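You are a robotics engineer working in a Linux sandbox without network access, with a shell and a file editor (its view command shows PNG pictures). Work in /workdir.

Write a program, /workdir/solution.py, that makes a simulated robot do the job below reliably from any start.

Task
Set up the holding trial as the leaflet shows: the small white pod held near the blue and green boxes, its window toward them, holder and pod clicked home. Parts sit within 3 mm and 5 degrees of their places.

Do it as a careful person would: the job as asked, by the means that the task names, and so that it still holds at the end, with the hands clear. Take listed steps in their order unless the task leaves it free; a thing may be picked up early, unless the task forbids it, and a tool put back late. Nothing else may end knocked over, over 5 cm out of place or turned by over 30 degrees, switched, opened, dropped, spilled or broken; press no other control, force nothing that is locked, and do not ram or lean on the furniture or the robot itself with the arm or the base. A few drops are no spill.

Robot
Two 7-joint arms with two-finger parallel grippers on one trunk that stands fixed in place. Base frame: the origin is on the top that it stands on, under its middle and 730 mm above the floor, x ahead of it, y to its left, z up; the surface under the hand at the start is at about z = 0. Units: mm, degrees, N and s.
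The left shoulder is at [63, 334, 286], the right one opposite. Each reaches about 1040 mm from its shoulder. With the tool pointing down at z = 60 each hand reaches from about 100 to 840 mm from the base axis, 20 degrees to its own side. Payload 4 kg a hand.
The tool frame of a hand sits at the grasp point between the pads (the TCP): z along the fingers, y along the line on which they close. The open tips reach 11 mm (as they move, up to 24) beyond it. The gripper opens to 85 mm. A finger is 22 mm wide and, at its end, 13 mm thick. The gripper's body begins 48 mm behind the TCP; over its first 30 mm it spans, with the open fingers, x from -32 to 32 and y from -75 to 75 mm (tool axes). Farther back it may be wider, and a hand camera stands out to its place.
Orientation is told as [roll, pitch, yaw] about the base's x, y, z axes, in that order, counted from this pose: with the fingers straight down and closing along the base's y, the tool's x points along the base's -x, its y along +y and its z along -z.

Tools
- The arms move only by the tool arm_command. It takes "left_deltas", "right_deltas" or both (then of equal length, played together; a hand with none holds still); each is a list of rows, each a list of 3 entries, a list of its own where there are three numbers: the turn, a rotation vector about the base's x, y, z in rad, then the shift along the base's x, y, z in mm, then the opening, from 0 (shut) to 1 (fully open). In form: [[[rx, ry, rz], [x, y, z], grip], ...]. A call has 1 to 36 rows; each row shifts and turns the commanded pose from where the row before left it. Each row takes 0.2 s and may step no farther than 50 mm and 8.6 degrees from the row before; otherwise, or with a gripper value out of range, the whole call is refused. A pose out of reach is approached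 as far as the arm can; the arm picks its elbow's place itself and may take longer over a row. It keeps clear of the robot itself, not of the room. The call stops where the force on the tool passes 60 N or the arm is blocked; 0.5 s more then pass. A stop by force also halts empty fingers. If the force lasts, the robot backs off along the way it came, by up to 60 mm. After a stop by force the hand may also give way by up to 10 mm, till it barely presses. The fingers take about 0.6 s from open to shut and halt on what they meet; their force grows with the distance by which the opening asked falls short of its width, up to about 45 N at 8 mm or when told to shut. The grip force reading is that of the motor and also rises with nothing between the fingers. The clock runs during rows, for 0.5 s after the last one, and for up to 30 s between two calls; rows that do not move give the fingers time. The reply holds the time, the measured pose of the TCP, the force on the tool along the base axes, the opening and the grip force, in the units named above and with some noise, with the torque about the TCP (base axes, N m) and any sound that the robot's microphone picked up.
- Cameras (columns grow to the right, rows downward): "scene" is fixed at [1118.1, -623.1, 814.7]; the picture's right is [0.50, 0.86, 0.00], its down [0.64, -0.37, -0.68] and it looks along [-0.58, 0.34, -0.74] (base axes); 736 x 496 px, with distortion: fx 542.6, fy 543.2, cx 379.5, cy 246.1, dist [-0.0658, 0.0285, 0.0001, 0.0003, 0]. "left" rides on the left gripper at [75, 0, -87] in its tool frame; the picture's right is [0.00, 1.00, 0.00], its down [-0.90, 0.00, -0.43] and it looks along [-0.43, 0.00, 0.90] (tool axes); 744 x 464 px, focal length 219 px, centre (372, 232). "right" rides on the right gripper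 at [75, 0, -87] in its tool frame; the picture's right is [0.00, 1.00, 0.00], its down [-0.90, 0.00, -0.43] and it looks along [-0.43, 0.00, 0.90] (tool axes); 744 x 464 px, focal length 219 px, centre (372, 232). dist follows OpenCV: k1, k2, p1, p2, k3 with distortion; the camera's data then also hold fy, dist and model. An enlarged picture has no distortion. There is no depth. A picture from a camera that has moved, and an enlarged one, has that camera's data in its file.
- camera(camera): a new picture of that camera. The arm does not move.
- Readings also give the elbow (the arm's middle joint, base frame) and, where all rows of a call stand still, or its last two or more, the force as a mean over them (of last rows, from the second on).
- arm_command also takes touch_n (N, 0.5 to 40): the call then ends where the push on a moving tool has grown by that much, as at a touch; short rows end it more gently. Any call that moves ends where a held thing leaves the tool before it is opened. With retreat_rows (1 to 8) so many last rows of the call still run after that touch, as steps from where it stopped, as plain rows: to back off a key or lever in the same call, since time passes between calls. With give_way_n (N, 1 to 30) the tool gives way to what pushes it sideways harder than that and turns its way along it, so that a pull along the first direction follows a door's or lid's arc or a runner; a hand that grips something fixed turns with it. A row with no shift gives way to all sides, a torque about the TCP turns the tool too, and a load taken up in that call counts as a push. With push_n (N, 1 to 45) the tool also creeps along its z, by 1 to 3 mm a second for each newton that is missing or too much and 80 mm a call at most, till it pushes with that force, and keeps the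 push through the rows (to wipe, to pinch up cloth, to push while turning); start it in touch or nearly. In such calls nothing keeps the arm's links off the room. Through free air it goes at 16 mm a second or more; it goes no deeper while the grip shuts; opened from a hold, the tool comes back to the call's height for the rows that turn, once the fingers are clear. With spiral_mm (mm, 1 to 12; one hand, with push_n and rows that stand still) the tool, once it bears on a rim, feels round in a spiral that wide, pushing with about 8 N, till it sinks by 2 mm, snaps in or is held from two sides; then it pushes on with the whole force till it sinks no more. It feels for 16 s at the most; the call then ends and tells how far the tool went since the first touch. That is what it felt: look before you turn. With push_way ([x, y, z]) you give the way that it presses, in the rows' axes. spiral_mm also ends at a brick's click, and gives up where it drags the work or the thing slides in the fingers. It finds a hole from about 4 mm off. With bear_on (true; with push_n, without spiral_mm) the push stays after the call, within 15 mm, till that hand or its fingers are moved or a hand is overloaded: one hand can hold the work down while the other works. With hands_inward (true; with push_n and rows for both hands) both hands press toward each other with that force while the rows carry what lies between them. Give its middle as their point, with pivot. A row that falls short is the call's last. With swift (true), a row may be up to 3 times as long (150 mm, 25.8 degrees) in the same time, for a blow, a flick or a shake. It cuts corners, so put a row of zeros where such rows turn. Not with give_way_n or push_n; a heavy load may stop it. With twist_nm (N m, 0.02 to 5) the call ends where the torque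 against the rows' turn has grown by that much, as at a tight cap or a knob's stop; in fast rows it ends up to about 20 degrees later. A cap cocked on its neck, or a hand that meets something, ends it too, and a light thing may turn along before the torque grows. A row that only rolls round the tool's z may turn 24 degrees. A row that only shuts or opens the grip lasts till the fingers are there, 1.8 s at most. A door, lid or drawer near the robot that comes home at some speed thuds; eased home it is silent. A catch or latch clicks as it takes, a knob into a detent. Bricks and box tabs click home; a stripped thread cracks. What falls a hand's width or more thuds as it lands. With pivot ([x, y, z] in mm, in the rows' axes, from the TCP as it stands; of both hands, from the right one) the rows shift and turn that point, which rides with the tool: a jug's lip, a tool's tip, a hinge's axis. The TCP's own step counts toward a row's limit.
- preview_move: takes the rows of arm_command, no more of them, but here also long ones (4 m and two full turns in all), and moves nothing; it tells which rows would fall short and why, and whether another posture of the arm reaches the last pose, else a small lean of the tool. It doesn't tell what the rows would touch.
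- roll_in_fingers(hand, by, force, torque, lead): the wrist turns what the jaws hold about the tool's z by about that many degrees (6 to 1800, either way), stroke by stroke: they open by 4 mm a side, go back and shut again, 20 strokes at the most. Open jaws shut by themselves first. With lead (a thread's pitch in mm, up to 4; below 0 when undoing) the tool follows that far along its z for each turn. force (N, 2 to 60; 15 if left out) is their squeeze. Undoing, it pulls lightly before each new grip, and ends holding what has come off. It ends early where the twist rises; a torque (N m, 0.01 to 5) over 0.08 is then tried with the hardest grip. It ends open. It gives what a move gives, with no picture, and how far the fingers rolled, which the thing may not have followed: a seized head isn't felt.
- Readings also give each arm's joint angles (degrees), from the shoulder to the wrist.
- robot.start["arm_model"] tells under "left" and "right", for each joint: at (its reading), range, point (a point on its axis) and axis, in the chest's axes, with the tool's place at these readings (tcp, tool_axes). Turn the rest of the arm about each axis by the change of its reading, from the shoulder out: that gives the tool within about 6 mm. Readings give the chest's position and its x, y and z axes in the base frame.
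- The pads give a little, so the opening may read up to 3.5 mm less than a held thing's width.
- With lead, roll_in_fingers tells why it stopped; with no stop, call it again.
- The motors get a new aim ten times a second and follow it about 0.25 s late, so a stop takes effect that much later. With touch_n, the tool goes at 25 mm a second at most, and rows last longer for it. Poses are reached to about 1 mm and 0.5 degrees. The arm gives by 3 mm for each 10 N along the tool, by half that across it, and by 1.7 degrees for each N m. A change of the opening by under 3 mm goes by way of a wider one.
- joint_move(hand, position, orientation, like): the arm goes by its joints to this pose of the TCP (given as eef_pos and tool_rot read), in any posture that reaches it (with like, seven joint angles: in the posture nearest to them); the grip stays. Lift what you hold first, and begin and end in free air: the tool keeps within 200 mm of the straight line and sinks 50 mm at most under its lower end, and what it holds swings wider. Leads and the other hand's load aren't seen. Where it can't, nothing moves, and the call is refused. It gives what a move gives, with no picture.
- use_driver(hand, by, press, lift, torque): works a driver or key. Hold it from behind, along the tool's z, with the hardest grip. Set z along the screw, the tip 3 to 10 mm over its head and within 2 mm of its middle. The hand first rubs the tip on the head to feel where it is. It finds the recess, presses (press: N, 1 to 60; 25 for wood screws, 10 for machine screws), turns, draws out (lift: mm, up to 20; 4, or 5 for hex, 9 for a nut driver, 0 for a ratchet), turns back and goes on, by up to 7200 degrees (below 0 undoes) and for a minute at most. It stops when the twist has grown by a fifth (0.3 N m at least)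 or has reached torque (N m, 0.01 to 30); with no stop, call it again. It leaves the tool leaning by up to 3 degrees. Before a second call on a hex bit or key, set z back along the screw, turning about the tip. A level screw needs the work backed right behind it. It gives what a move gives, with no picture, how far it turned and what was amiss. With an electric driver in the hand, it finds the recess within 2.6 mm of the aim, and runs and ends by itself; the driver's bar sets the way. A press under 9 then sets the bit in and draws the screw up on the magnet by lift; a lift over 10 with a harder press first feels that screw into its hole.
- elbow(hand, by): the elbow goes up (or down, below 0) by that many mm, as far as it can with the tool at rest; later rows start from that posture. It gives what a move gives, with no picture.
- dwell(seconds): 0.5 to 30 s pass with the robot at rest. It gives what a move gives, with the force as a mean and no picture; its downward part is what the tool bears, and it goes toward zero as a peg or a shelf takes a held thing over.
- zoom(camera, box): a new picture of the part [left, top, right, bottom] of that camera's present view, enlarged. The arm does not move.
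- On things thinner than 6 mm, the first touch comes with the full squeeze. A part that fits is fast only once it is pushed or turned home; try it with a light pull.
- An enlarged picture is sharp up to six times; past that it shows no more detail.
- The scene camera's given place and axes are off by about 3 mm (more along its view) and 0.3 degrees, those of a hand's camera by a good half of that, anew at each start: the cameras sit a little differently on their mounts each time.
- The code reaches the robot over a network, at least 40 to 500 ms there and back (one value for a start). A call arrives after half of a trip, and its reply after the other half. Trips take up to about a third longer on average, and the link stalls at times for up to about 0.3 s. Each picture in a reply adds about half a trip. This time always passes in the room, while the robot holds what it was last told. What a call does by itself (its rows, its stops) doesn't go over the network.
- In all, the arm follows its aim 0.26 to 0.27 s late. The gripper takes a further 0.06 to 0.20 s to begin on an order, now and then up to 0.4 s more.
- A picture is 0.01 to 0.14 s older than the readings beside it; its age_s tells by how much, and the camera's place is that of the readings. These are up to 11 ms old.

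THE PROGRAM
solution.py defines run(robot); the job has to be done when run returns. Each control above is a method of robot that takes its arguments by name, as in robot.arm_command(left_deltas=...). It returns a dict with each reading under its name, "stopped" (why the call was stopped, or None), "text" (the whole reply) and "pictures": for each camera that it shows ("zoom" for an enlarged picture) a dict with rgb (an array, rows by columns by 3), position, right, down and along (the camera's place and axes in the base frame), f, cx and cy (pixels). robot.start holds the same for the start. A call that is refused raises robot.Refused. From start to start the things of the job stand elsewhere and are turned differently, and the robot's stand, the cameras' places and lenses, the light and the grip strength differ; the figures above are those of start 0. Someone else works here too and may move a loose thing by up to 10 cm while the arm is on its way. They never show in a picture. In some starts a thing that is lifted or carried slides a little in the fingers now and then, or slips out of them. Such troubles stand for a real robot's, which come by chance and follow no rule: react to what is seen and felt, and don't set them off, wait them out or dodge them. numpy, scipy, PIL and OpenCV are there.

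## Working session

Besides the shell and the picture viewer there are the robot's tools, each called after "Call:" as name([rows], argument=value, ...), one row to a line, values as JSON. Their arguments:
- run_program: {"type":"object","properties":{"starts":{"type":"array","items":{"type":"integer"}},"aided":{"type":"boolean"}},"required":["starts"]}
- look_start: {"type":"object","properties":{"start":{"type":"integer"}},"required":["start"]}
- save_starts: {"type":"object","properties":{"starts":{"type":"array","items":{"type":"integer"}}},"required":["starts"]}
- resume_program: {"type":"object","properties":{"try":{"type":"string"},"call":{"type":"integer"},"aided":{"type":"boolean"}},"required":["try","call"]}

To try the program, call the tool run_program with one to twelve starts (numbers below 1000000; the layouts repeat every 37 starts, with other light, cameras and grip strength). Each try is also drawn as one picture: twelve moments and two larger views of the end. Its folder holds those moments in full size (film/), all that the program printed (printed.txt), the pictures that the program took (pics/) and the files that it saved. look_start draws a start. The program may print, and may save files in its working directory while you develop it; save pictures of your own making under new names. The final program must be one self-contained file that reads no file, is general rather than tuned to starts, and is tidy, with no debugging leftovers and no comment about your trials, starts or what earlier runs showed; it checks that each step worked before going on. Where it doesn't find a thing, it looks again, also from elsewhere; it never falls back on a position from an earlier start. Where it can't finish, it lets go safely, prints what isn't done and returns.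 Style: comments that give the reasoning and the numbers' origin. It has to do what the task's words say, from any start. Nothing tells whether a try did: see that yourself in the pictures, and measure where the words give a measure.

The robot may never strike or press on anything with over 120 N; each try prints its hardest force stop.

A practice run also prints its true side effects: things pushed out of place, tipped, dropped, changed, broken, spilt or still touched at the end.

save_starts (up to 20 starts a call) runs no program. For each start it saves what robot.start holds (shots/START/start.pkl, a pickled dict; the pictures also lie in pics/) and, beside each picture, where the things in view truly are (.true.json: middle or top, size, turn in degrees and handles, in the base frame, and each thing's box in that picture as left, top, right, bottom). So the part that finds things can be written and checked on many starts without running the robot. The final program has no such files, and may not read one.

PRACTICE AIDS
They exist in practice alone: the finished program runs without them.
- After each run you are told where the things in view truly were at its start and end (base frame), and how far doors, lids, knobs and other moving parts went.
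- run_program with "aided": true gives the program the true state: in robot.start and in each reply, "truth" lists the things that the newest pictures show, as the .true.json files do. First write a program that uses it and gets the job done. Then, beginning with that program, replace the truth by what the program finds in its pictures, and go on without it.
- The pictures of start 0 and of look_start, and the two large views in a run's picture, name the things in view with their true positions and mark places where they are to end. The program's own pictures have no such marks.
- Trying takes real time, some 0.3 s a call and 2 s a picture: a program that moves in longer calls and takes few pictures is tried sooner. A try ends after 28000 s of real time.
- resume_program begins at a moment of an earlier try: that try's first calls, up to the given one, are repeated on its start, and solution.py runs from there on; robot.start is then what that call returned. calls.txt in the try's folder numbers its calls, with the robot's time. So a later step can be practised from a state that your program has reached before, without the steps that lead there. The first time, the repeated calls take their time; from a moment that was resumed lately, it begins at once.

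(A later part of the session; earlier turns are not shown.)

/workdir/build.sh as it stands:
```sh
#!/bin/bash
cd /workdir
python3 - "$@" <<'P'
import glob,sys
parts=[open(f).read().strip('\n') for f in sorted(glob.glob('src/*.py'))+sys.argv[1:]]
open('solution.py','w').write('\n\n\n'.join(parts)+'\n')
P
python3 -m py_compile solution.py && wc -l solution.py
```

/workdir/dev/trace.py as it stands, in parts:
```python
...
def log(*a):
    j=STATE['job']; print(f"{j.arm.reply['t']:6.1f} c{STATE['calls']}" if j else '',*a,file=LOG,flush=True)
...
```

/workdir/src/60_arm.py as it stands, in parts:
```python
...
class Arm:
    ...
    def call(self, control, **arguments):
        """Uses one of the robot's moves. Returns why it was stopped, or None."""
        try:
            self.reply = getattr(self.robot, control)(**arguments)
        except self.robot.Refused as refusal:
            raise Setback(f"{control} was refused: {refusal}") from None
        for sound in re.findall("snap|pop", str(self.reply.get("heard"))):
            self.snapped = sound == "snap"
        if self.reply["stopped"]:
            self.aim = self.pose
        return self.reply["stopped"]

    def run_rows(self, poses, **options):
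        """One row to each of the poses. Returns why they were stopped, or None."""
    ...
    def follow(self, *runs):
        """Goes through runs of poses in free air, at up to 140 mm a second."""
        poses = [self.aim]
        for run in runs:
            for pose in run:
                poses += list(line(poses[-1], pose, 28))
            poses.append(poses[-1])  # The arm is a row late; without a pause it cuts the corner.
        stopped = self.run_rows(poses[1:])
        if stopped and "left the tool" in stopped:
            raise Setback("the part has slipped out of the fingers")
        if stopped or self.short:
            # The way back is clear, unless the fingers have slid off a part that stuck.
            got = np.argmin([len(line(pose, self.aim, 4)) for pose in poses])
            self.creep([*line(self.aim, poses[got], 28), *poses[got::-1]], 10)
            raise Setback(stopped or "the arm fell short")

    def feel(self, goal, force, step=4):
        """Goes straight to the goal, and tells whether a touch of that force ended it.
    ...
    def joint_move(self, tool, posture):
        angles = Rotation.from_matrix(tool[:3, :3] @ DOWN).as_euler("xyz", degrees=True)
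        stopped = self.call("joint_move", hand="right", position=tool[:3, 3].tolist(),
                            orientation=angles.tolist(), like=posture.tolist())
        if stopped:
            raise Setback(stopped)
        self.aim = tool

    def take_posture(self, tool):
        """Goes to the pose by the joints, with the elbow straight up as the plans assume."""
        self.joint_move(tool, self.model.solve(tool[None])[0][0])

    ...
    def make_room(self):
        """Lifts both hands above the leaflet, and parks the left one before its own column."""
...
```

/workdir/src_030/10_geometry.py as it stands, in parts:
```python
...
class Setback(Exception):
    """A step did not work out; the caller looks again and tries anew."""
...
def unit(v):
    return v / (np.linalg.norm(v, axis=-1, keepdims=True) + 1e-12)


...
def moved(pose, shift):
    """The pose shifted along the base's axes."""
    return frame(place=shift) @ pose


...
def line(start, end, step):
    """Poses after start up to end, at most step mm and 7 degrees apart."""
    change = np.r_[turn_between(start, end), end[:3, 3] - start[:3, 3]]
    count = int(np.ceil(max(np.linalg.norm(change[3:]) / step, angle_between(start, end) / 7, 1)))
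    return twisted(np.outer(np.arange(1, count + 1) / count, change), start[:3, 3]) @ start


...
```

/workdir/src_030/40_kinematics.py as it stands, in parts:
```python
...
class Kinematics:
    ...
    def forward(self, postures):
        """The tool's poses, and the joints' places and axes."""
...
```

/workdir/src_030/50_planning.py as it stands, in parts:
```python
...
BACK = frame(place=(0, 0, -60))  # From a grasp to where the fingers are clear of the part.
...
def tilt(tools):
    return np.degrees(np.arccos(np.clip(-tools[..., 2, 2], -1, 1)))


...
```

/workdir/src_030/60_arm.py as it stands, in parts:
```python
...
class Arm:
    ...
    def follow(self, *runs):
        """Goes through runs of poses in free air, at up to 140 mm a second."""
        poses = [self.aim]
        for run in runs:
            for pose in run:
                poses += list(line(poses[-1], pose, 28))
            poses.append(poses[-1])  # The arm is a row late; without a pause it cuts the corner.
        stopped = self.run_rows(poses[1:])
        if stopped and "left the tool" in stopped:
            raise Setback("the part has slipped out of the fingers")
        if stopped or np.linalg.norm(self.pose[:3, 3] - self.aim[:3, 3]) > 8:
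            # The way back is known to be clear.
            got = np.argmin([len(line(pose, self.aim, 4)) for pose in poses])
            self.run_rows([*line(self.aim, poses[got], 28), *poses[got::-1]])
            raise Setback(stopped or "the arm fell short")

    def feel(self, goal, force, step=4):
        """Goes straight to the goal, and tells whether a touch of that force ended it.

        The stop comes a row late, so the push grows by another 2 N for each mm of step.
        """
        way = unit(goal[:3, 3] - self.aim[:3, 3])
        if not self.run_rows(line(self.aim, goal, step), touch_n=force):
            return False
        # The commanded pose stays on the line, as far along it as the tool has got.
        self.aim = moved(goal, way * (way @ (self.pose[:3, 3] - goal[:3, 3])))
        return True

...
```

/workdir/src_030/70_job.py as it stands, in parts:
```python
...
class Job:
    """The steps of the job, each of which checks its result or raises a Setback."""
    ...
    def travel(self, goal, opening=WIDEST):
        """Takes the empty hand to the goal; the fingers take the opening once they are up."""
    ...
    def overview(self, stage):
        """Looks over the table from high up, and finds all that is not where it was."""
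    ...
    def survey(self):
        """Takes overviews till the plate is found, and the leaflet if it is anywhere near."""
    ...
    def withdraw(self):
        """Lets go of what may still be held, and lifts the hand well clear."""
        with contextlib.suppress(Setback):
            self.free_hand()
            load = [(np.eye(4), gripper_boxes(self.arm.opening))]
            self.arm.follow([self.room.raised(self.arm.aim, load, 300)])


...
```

```bash
cd /workdir && cut -c1-300 runs/031_start255/log.txt | head -60; cat runs/031_start255/printed.txt | tail -5
```

```text
   3.7 c1 overview (0,)
   3.7 c2     posture fix [-73.  -2. -44.   3. -11.   4. 257.]
  19.1 c5     posture fix [34.  0. -1. -0.  0.  0. -0.]
  24.6 c8     posture fix [  71.    0.    2.   -0.   46.    0. -228.]
  40.0 c11     posture fix [35. -0. -1. -0.  0.  0. -0.]
  45.1 c13   search plate v[0, 1, 2, 3] m0.81 e3421 iv4.0 (520.5,-285.5,14.7) y135.0 t0.2 T(520, -286, 17) y135 t0 rival m0.17 e-157  3s
  45.1 c13   search leafl v[0, 1, 2, 3] m0.63 e3373 iv2.6 (329.5,-565.8,98.6) y134.2 t59.1 T(357, -539, 133) y134 t0 rival m0.15 e-369  7s
  45.1 c13   search green v[0, 1, 2, 3] m0.68 e1353 iv2.1 (707.4,-386.8,21.7) y115.7 t0.7 T(710, -387, 21) y116 t0 rival m0.55 e1006  8s
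  45.1 c13   search blue  v[0, 1, 2, 3] m0.75 e793 iv2.2 (793.2,-540.7,27.9) y-32.7 t0.2 T(792, -542, 31) y-31 t0 rival m0.61 e614  4s
  45.1 c13   search holde v[0, 1, 2, 3] m0.51 e968 iv2.3 (381.2,-216.1,27.5) y-43.0 t80.6 T(383, -217, 27) y-37 t78 rival m0.38 e501  7s
  45.1 c13   search pod v[0, 1, 2, 3] m0.54 e733 iv2.8 (408.0,-102.3,31.1) y49.7 t10.9 T(411, -106, 33) y50 t9 rival m0.51 e611  16s
  45.1 c13 goal [ 531. -194.  233.] 29.69122580819405
  83.7 c16 there [  9.3  49.8  -1.7  50.3  -9.1 107.6  -5.8]
  88.7 c18     SHORT [-37.7   6.5 -67.2] [ 514. -192.  203.] [  2.2  50.1 -19.5  58.2   1.5 100.1 -12.7] 3 right_elbow: [380.2, -322.3, 555.6] right joints allow a turn about the tool's z of: [190.0, -220.0] chest position: [-0.1, -0.1, 285.9] chest axes: [[1.0, 0.0, 0.0], [0.0, 1.0, 0.0], [0.0, 0.0
  88.7 c18 feel False [-37.7   6.5 -67.2] [  2.2  50.1 -19.5  58.2   1.5 100.1 -12.7]
  88.7 c18 overview (0,)
  90.0 c19     SHORT [-37.5   6.5 -67.2] [ 514. -192.  203.] [  2.2  50.1 -19.5  58.2   1.4 100.1 -12.7] 2 right_elbow: [380.2, -322.3, 555.6] right joints allow a turn about the tool's z of: [190.0, -220.0] chest position: [-0.1, -0.1, 285.9] chest axes: [[1.0, 0.0, 0.0], [0.0, 1.0, 0.0], [0.0, 0.0
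  92.9 c21     SHORT [-36.4   7.2 -66.2] [ 478. -185.  136.] [  2.   49.7 -19.3  72.7   1.3  86.  -12.8] 3 right_elbow: [380.4, -324.1, 559.2] right joints allow a turn about the tool's z of: [210.0, -230.0] chest position: [-0.1, -0.1, 285.9] chest axes: [[1.0, 0.0, 0.0], [0.0, 1.0, 0.0], [0.0, 0.0
  92.9 c21 !! SETBACK in travel : the arm fell short
  94.3 c22     SHORT [-36.3   7.1 -65.9] [ 478. -185.  137.] [  1.9  49.7 -19.4  72.7   1.3  86.  -12.8] 2 right_elbow: [381.0, -322.5, 561.0] right joints allow a turn about the tool's z of: [210.0, -230.0] chest position: [-0.1, -0.1, 285.9] chest axes: [[1.0, 0.0, 0.0], [0.0, 1.0, 0.0], [0.0, 0.0
  97.2 c24     SHORT [-37.8   6.2 -66.6] [ 440. -179.   70.] [  2.6  51.6 -18.9  84.    1.5  72.9 -13.1] 3 right_elbow: [387.3, -324.5, 548.7] right joints allow a turn about the tool's z of: [220.0, -240.0] chest position: [-0.1, -0.1, 285.9] chest axes: [[1.0, 0.0, 0.0], [0.0, 1.0, 0.0], [0.0, 0.0
  97.2 c24 !! SETBACK in travel : the arm fell short
  98.6 c25     SHORT [-38.4   6.5 -66.4] [ 440. -179.   91.] [  2.4  49.4 -19.2  84.    1.1  74.7 -13.3] 2 right_elbow: [380.4, -322.7, 559.4] right joints allow a turn about the tool's z of: [220.0, -240.0] chest position: [-0.1, -0.1, 285.9] chest axes: [[1.0, 0.0, 0.0], [0.0, 1.0, 0.0], [0.0, 0.0
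 100.7 c27     arm_command {} heard None stopped in row 3 : the force on the tool passed its limit  [428.2, -171.2, 55.9] w 86.0 
 102.3 c27 !! SETBACK in travel : the arm fell short
 123.2 c36     SHORT [-38.4   6.2 -66.9] [ 551. -198.  270.] [  4.7  54.1 -16.8  36.4   0.4 117.5 -12.1] 6 ight joints allow a turn about the tool's z of: [170.0, -190.0] chest position: [-0.1, -0.1, 285.9] chest axes: [[1.0, 0.0, 0.0], [0.0, 1.0, 0.0], [0.0, 0.0, 1.0]] stops so far: 1, the hardest 
 130.9 c38     SHORT [-37.8   5.4 -66.5] [ 456. -183.  100.] [  3.3  50.  -16.8  79.7  -0.1  78.5 -11.6] 3 ight joints allow a turn about the tool's z of: [210.0, -240.0] chest position: [-0.1, -0.1, 285.9] chest axes: [[1.0, 0.0, 0.0], [0.0, 1.0, 0.0], [0.0, 0.0, 1.0]] stops so far: 1, the hardest 
 130.9 c38 follow the arm fell short [-37.8   5.4 -66.5] [ -74.8   11.  -133.2] [  3.3  50.  -16.8  79.7  -0.1  78.5 -11.6]
 130.9 c38 overview (0,)
 132.3 c39     SHORT [-38.    5.5 -66.4] [ 456. -183.  100.] [  3.2  49.9 -16.9  79.8  -0.1  78.4 -11.6] 2 ight joints allow a turn about the tool's z of: [210.0, -240.0] chest position: [-0.1, -0.1, 285.9] chest axes: [[1.0, 0.0, 0.0], [0.0, 1.0, 0.0], [0.0, 0.0, 1.0]] stops so far: 1, the hardest 
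 135.2 c41     SHORT [-38.5   7.4 -62.8] [ 417. -176.   37.] [  4.3  52.6 -16.5  89.6  -0.1  65.8 -11.8] 3 low a turn about the tool's z of: [220.0, -240.0] chest position: [-0.1, -0.1, 285.9] chest axes: [[1.0, 0.0, 0.0001], [0.0, 1.0, -0.0001], [-0.0001, 0.0001, 1.0]] stops so far: 1, the hardest 
 135.2 c41 !! SETBACK in travel : the arm fell short
 137.0 c42     SHORT [-38.4   7.  -66.2] [ 417. -176.   91.] [  3.3  47.3 -18.2  88.6  -0.4  72.1 -13.1] 4 ight joints allow a turn about the tool's z of: [220.0, -250.0] chest position: [-0.1, -0.1, 285.9] chest axes: [[1.0, 0.0, 0.0], [0.0, 1.0, 0.0], [0.0, 0.0, 1.0]] stops so far: 1, the hardest 
 137.0 c43     arm_command {'touch_n': 10} heard None stopped in row 4 : the force on the tool changed by as muc [418.5, -176.6, 65.3] w 85.2 
 139.8 c43 !! SETBACK in travel : the arm fell short
 159.5 c54   search holde v[5, 6] m0.52 e512 iv1.0 (379.2,-203.7,24.6) y-17.2 t77.3 T(378, -206, 26) y-18 t78 rival m0.32 e288  4s
 159.5 c54 goal [ 714. -329.  272.] 0.0
 173.0 c57 there [ -0.3  55.2  -1.4  24.7   1.2 100.2  -0.2]
 177.0 c59     SHORT [-70.3   0.   -0.6] [ 663. -329.  272.] [-0.9 43.2 -2.3 48.9  1.6 87.7 -0.8] 3 ight joints allow a turn about the tool's z of: [190.0, -190.0] chest position: [-0.1, -0.1, 285.9] chest axes: [[1.0, 0.0, 0.0], [0.0, 1.0, 0.0], [0.0, 0.0, 1.0]] stops so far: 1, the hardest at 89 N
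 177.0 c59 feel False [-70.3   0.   -0.6] [-0.9 43.2 -2.3 48.9  1.6 87.7 -0.8]
 177.0 c59 overview (0,)
 178.8 c60     SHORT [-70.8   0.    0.6] [ 654. -329.  282.] [-0.9 41.6 -2.3 50.2  1.6 88.1 -0.8] 2 ight joints allow a turn about the tool's z of: [190.0, -190.0] chest position: [-0.1, -0.1, 285.9] chest axes: [[1.0, 0.0, 0.0], [0.0, 1.0, 0.0], [0.0, 0.0, 1.0]] stops so far: 1, the hardest at 89 N
 182.2 c62     SHORT [-70.8  -0.1  -0.5] [ 592. -330.  272.] [-1.6 32.  -2.8 69.3  1.6 78.5 -1. ] 3 ight joints allow a turn about the tool's z of: [210.0, -210.0] chest position: [-0.1, -0.1, 285.9] chest axes: [[1.0, 0.0, 0.0], [0.0, 1.0, 0.0], [0.0, 0.0, 1.0]] stops so far: 1, the hardest at 89 N
 182.2 c62 !! SETBACK in travel : the arm fell short
 183.6 c63     SHORT [-69.9  -0.1  -0.1] [ 593. -330.  272.] [-1.6 32.3 -2.8 68.8  1.6 78.8 -1. ] 2 ight joints allow a turn about the tool's z of: [210.0, -210.0] chest position: [-0.1, -0.1, 285.9] chest axes: [[1.0, 0.0, 0.0], [0.0, 1.0, 0.0], [0.0, 0.0, 1.0]] stops so far: 1, the hardest at 89 N
 186.4 c65     SHORT [-69.6  -0.5   0.9] [ 524. -330.  273.] [-2.4 22.6 -3.2 84.4  1.4 72.7 -1. ] 3 ight joints allow a turn about the tool's z of: [230.0, -230.0] chest position: [-0.1, -0.1, 285.9] chest axes: [[1.0, 0.0, 0.0], [0.0, 1.0, 0.0], [0.0, 0.0, 1.0]] stops so far: 1, the hardest at 89 N
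 186.4 c65 !! SETBACK in travel : the arm fell short
 187.8 c66     SHORT [-69.9  -0.6   0. ] [ 523. -331.  272.] [-2.3 22.8 -3.2 84.3  1.4 72.9 -1. ] 2 ight joints allow a turn about the tool's z of: [230.0, -230.0] chest position: [-0.1, -0.1, 285.9] chest axes: [[1.0, 0.0, 0.0], [0.0, 1.0, 0.0], [0.0, 0.0, 1.0]] stops so far: 1, the hardest at 89 N
 190.7 c68     SHORT [-70.2  -0.3   1.2] [ 453. -331.  274.] [-3.1 13.5 -3.6 97.3  1.  68.9 -0.7] 3 ight joints allow a turn about the tool's z of: [180.0, -240.0] chest position: [-0.1, -0.1, 285.9] chest axes: [[1.0, 0.0, 0.0], [0.0, 1.0, 0.0], [0.0, 0.0, 1.0]] stops so far: 1, the hardest at 89 N
 190.7 c68 !! SETBACK in travel : the arm fell short
 192.0 c69     SHORT [-70.2  -0.3   0.9] [ 453. -331.  274.] [-3.1 13.7 -3.6 97.2  1.  69.1 -0.7] 2 ight joints allow a turn about the tool's z of: [180.0, -240.0] chest position: [-0.1, -0.1, 285.9] chest axes: [[1.0, 0.0, 0.0], [0.0, 1.0, 0.0], [0.0, 0.0, 1.0]] stops so far: 1, the hardest at 89 N
 194.9 c71     SHORT [-70.3   1.6  -0.1] [ 383. -329.  274.] [ -3.6   4.4  -3.9 108.5   0.4  66.8  -0.4] 3 ight joints allow a turn about the tool's z of: [170.0, -180.0] chest position: [-0.1, -0.1, 285.9] chest axes: [[1.0, 0.0, 0.0], [0.0, 1.0, 0.0], [0.0, 0.0, 1.0]] stops so far: 1, the hardest 
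 194.9 c71 !! SETBACK in travel : the arm fell short
 194.9 c71 !! SETBACK in overview : the hand can't get up for an overview
 194.9 c71 Traceback (most recent call last):
  File "solution.py", line 1957, in run
    try: _run(robot)
         ~~~~^^^^^^^
  File "solution.py", line 1979, in _run
    job.overview(0)
    try: r=f(*a,**k)
           ~^^^^^^^^
  File "solution.py", line 1469, in overview
    raise Setback("the hand can't get up for an overview")
<run_path>.Setback: the hand can't get up for an overview
```

View /workdir/runs/031_start255/film.png

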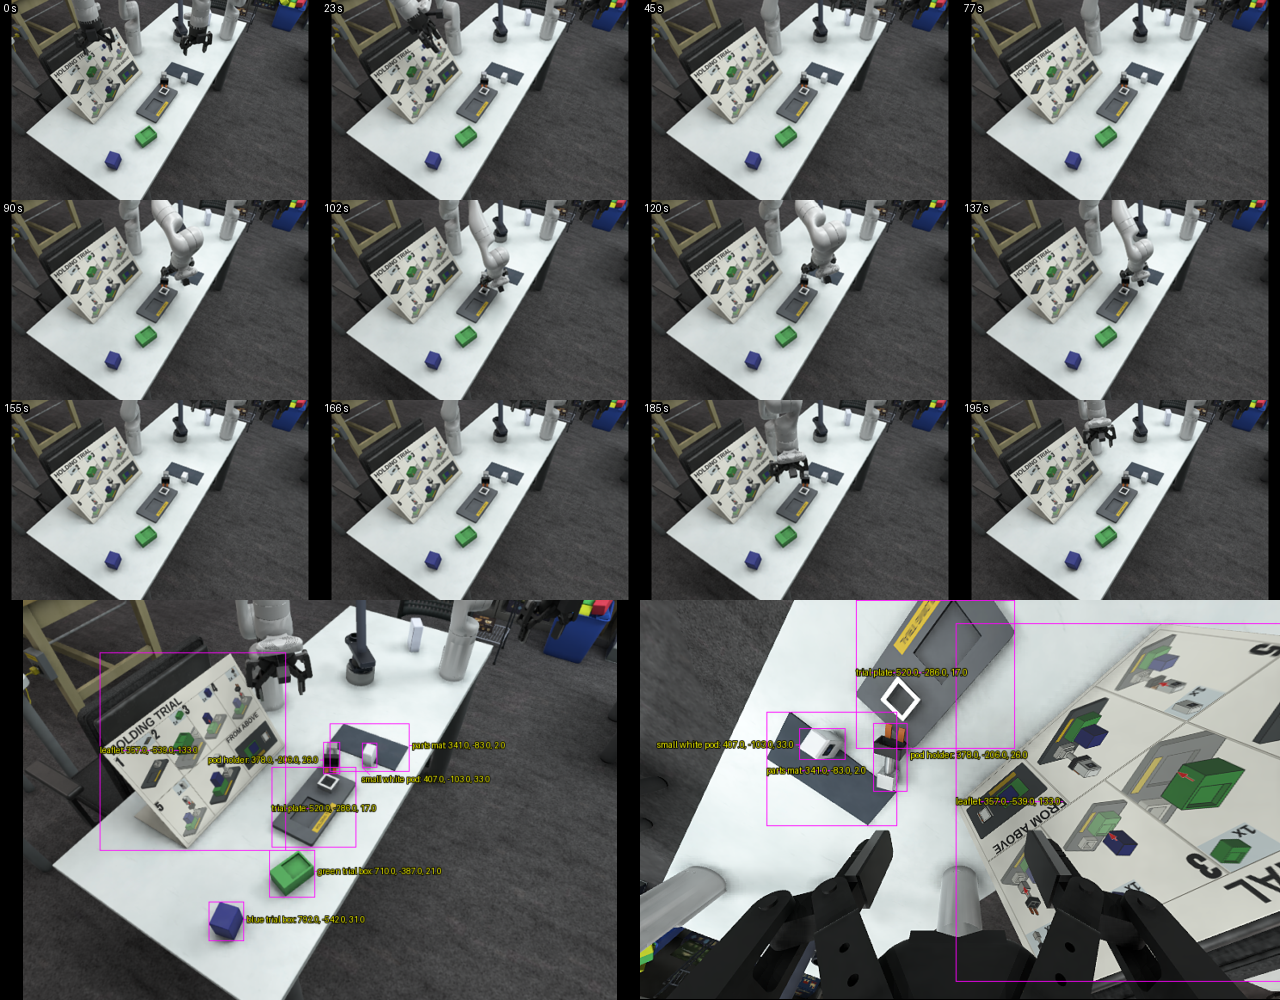

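```bash
cd /workdir && cp src_030/60_arm.py src/60_arm.py && cat > dev/x10.py <<'P'
# practice only: how the robot treats poses out of reach
def _run(robot):
    job=Job(robot); arm=job.arm
    arm.make_room()
    q=np.array([20,50,0,22,0,105,0.])
    tool=arm.model.forward(q[None])[0][0]
    log('goal',np.round(tool[:3,3]),tilt(tool))
    out=unit((tool[:3,3]-arm.model.base)*(1,1,0))
    def go(*shifts,**k):
        rows=[[[0,0,0],list(map(float,s)),1] for s in shifts]
        arm.call('arm_command',right_deltas=rows,**k)
    arm.take_posture(tool)
    go(out*30,out*30); log('limit',np.round((arm.pose-tool)[:3,3],1),arm.posture,{k:v for k,v in arm.reply.items() if k not in('pictures','truth')})
    lim=(arm.pose-tool)[:3,3]@out
    for over in (2,4,6,10,25):
        arm.take_posture(tool); p0=arm.pose
        go(out*(lim+over)); a=np.round((arm.pose-p0)[:3,3]@out,1); keys=[k for k in arm.reply if 'short' in k or 'reach' in k]
        go(-out*(lim+over)); log('over',over,'got',a,'back',np.round((arm.pose-p0)[:3,3],1),keys)
    arm.take_posture(tool); p0=arm.pose
    go(out*30,out*30,out*0,-out*30,-out*30); log('mid-call',np.round((arm.pose-p0)[:3,3],1),arm.reply['text'][:300])
    arm.take_posture(tool); p0=arm.pose
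    go(out*30,out*30)
    try: arm.joint_move(arm.pose,arm.posture); log('joint move at limit ok',np.round((arm.pose-p0)[:3,3],1))
    except Setback as e: log(e)
P
./build.sh dev/trace.py dev/x10.py
```

```text
1978 solution.py
```

Call:
run_program(starts=[255], aided=true)

```text
start 255: the program ran to its end; ended at 63 s after 23 calls; force stops 0; side effects: none; picture: runs/032_start255/film.png
truly, at the start (base frame, mm): green trial box middle [710.0, -387.0, 21.0], turned 116.0 degrees; blue trial box middle [792.0, -542.0, 31.0], turned -31.0 degrees; pod holder middle [383.0, -217.0, 27.0], turned -37.0 degrees; small white pod middle [411.0, -106.0, 33.0], turned 50.0 degrees; parts mat middle [342.0, -83.0, 2.0], turned 137.0 degrees; leaflet middle [357.0, -539.0, 133.0], turned 134.0 degrees; trial plate middle [520.0, -286.0, 17.0], turned 135.0 degrees
truly, at the end (base frame, mm): green trial box middle [710.0, -387.0, 21.0], turned 116.0 degrees; blue trial box middle [792.0, -542.0, 31.0], turned -31.0 degrees; pod holder middle [383.0, -217.0, 27.0], turned -37.0 degrees; small white pod middle [411.0, -106.0, 33.0], turned 50.0 degrees; trial plate middle [520.0, -286.0, 17.0], turned 135.0 degrees
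```

```bash
cd /workdir && cut -c1-2600 runs/032_start255/log.txt | head -40
```

```text
   3.7 c1 goal [ 658. -111.  344.] 2.99479511996054
   3.7 c2     posture fix [ 14.  31. -44. -58.  13.  19. 143.]
  13.4 c3 limit [14.9  5.  -0.9] [ 2.010e+01  5.770e+01  2.200e+00  5.400e+00 -2.000e+00  1.138e+02
 -1.000e-01] {'stopped': None, 'text': "t: 13.4\nleft_eef_pos: [418.2, 300.1, 350.6]\nleft_tool_rot: [0.0, 0.0, 0.0]\nleft_wrist_force: [-1.0, -0.1, 0.8]\nleft_torque: [-0.02, 0.01, 0.0]\nleft_width: 85.3\nleft_grasp_force: 0.0\nleft_joint angles: [5.7, 6.6, 1.2, 91.5, -0.1, 82.0, 175.6]\nleft_elbow: [107.3, 333.6, 704.3]\nright_eef_pos: [673.4, -106.1, 343.5]\nright_tool_rot: [0.0, 3.1, -160.2]\nright_wrist_force: [-0.6, -0.5, 0.6]\nright_torque: [0.01, -0.05, 0.01]\nright_width: 85.2\nright_grasp_force: 0.1\nright_joint angles: [20.1, 57.7, 2.2, 5.4, -2.0, 113.8, -0.1]\nright_elbow: [396.1, -213.1, 507.9]\nright hand out of reach, approached as far as the arm can: row 1 (row 1: joint 4 at its end (1 is at the shoulder); short by 14.0 mm and 0.0 degrees)\nright joints allow a turn about the tool's z of: [170.0, -170.0]\nchest position: [-0.1, -0.1, 285.9]\nchest axes: [[1.0, 0.0, 0.0], [0.0, 1.0, 0.0], [0.0, 0.0, 1.0]]", 't': 13.4, 'left_eef_pos': [418.2, 300.1, 350.6], 'left_tool_rot': [0.0, 0.0, 0.0], 'left_wrist_force': [-1.0, -0.1, 0.8], 'left_torque': [-0.02, 0.01, 0.0], 'left_width': 85.3, 'left_grasp_force': 0.0, 'left_joint angles': [5.7, 6.6, 1.2, 91.5, -0.1, 82.0, 175.6], 'left_elbow': [107.3, 333.6, 704.3], 'right_eef_pos': [673.4, -106.1, 343.5], 'right_tool_rot': [0.0, 3.1, -160.2], 'right_wrist_force': [-0.6, -0.5, 0.6], 'right_torque': [0.01, -0.05, 0.01], 'right_width': 85.2, 'right_grasp_force': 0.1, 'right_joint angles': [20.1, 57.7, 2.2, 5.4, -2.0, 113.8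, -0.1], 'right_elbow': [396.1, -213.1, 507.9], 'right hand out of reach, approached as far as the arm can': 'row 1 (row 1: joint 4 at its end (1 is at the shoulder); short by 14.0 mm and 0.0 degrees)', "right joints allow a turn about the tool's z of": [170.0, -170.0], 'chest position': [-0.1, -0.1, 285.9], 'chest axes': [[1.0, 0.0, 0.0], [0.0, 1.0, 0.0], [0.0, 0.0, 1.0]]}
  13.4 c4     posture fix [-0. -8. -2. 17.  2. -9.  0.]
  21.0 c6 over 2 got 16.5 back [ 0.2 -0.1 -0.9] []
  21.0 c7     posture fix [  9.  -8.  75.   1. -65.  -7.  13.]
  31.3 c9 over 4 got 18.0 back [ 0.6 -0.4 -0.3] []
  31.3 c10     posture fix [  9.  -9.  82.   2. -72.  -8.  13.]
  42.9 c12 over 6 got 20.9 back [-0.2  1.  -0.4] []
  42.9 c13     posture fix [-13.  -7. -84.  -3.  71. -10. -14.]
  50.6 c15 over 10 got 16.0 back [-10.2  -3.3   0.1] ['right hand out of reach, approached as far as the arm can']
  55.4 c18 over 25 got 15.5 back [-25.4  -8.5   1.3] ['right hand out of reach, approached as far as the arm can']
  58.5 c20 mid-call [14.1  5.   1.6] t: 58.5
left_eef_pos: [418.2, 300.0, 350.5]
left_tool_rot: [0.0, 0.0, 0.0]
left_wrist_force: [-0.1, 0.0, 0.9]
left_torque: [0.03, -0.01, 0.03]
left_width: 85.3
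left_grasp_force: 0.0
left_joint angles: [5.7, 6.6, 1.2, 91.5, -0.1, 82.0, 175.6]
left_elbow: [106.9, 329.7, 702.2]
right_eef_pos: [672.6, -
  58.5 c21     posture fix [  0.  -8.  -1.  18.   2. -10.   0.]
  63.0 c23 joint move at limit ok [14.2  5.3 -0.7]
  63.0 c23 END {'green': ((710, -387, 21), 116.0, 0), 'blue ': ((792, -542, 31), -31.0, 0), 'holde': ((383, -217, 27), -37.0, 78), 'pod': ((411, -106, 33), 50.0, 9), 'leafl': ((357, -539, 133), 134.0, 0), 'plate': ((520, -286, 17), 135.0, 0)} undone ['green box', 'blue box', 'holder', 'pod'] real 24s, cpu 1s, pics 0
```

```bash
cd /workdir && python3 - <<'P'
p='src/60_arm.py'; s=open(p).read()
s=s.replace('''        if self.reply["stopped"]:
            self.aim = self.pose
        return self.reply["stopped"]
''','''        # A row that is out of reach ends a call as a stop does: the next rows start from the tool.
        short = "out of reach" in self.reply["text"] and "the arm can't reach there"
        if stopped := self.reply["stopped"] or short:
            self.aim = self.pose
            return stopped
''')
s=s.replace('''            # The way back is known to be clear.
            got = np.argmin([len(line(pose, self.aim, 4)) for pose in poses])
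            self.run_rows([*line(self.aim, poses[got], 28), *poses[got::-1]])
            raise Setback(stopped or "the arm fell short")
''','''            # The way back is clear, unless the fingers have slid off a part that stuck.
            got = np.argmin([len(line(pose, self.aim, 4)) for pose in poses])
            self.run_rows([*line(self.aim, poses[got], 28), *poses[got::-1]], touch_n=10)
            raise Setback(stopped or "something holds the hand back")
''')
s=s.replace('''        if not self.run_rows(line(self.aim, goal, step), touch_n=force):
            return False
''','''        self.run_rows(line(self.aim, goal, step), touch_n=force)
        if not self.reply["stopped"]:
            return False
''')
open(p,'w').write(s)
P
cat > dev/x10.py <<'P'
# practice only: drives the hand out of reach, to exercise the way back
def _run(robot):
    job=Job(robot); arm=job.arm
    arm.make_room(); job.survey()
    for q in ([10,50,0,50,-10,108,-5],[0,55,0,25,0,100,0]):
        tool=arm.model.forward(np.array([q],float))[0][0]
        log('goal',np.round(tool[:3,3]),tilt(tool))
        job.travel(tool)
        log('there',arm.posture)
        goal=arm.aim@BACK@BACK if q[3]>30 else moved(arm.aim,(90,0,0))
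        log('feel',arm.feel(goal,10),np.round((arm.pose-arm.aim)[:3,3],1),arm.posture)
        job.overview(0)
        job.travel(tool)
        try: arm.follow([goal])
        except Setback as e: log('follow',e,np.round((arm.pose-arm.aim)[:3,3],1),np.round((arm.pose-tool)[:3,3],1),arm.posture)
        job.overview(0)
    job.withdraw()
P
./build.sh dev/trace.py dev/x10.py
```

```text
1974 solution.py
```

Call:
run_program(starts=[255], aided=true)

```text
start 255: the program ran to its end; ended at 325 s after 130 calls; force stops 0; side effects: none; picture: runs/033_start255/film.png
truly, at the start (base frame, mm): green trial box middle [710.0, -387.0, 21.0], turned 116.0 degrees; blue trial box middle [792.0, -542.0, 31.0], turned -31.0 degrees; pod holder middle [383.0, -217.0, 27.0], turned -37.0 degrees; small white pod middle [411.0, -106.0, 33.0], turned 50.0 degrees; parts mat middle [342.0, -83.0, 2.0], turned 137.0 degrees; leaflet middle [357.0, -539.0, 133.0], turned 134.0 degrees; trial plate middle [520.0, -286.0, 17.0], turned 135.0 degrees
truly, at the end (base frame, mm): green trial box middle [710.0, -387.0, 21.0], turned 116.0 degrees; blue trial box middle [792.0, -542.0, 31.0], turned -31.0 degrees; pod holder middle [383.0, -217.0, 27.0], turned -37.0 degrees; small white pod middle [411.0, -106.0, 33.0], turned 50.0 degrees; parts mat middle [342.0, -83.0, 2.0], turned 137.0 degrees
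```

```bash
cd /workdir && cut -c1-260 runs/033_start255/log.txt | grep -v search | head -50
```

```text
   3.7 c1 overview (0,)
   3.7 c2     posture fix [-73.  -2. -44.   3. -11.   4. 257.]
  19.1 c5     posture fix [34.  0. -1.  0.  0. -0. -0.]
  24.1 c8     posture fix [  72.    0.    3.   -0.   46.    0. -228.]
  39.1 c11     posture fix [33. -0. -3.  0.  1.  0. -1.]
  43.8 c13 goal [ 531. -194.  233.] 29.69122580819405
  82.4 c16 there [  9.3  49.9  -1.8  50.2  -8.9 107.8  -5.8]
  85.8 c17 feel False [0. 0. 0.] [  4.6  54.2 -17.1  36.1   0.7 117.6 -12.2]
  85.8 c17 overview (0,)
  94.0 c21     posture fix [19. -3. 28.  1. -8.  2.  8.]
 104.4 c27     posture fix [11. -1. 16.  0. -4.  2.  4.]
 148.6 c47 follow the arm can't reach there [-1.5 -1.  -1.8] [-1.5 -1.  -1.8] [  5.   49.8 -12.3  51.7  -2.8 105.7  -9.6]
 148.6 c47 overview (0,)
 196.3 c72 goal [ 714. -329.  272.] 0.0
 206.6 c75 there [ -0.2  55.1  -1.   24.8   0.8 100.3  -0.5]
 208.7 c76 feel False [0. 0. 0.] [ 0.000e+00  6.590e+01 -4.000e-01  1.100e+00  3.000e-01  1.129e+02
  1.000e-01]
 208.7 c76 overview (0,)
 225.8 c85     posture fix [12. -1. 17.  0. -4.  2.  5.]
 270.6 c104 follow the arm can't reach there [ 1.1  0.3 -0.3] [ 1.1  0.3 -0.3] [ -9.4  62.9 -69.6  23.   61.  107.3 -13.4]
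 270.6 c104 overview (0,)
 281.0 c108     posture fix [ 30.  -6.  46.   1. -14.   4.  15.]
 292.2 c114     posture fix [11. -1. 16.  0. -4.  2.  4.]
 324.8 c130 END {'green': ((710, -387, 21), 116.0, 0), 'blue ': ((792, -542, 31), -31.0, 0), 'holde': ((383, -217, 27), -37.0, 78), 'pod': ((411, -106, 33), 50.0, 9), 'leafl': ((357, -539, 133), 134.0, 0), 'plate': ((520, -286, 17), 135.0, 0)} undone ['green b
```

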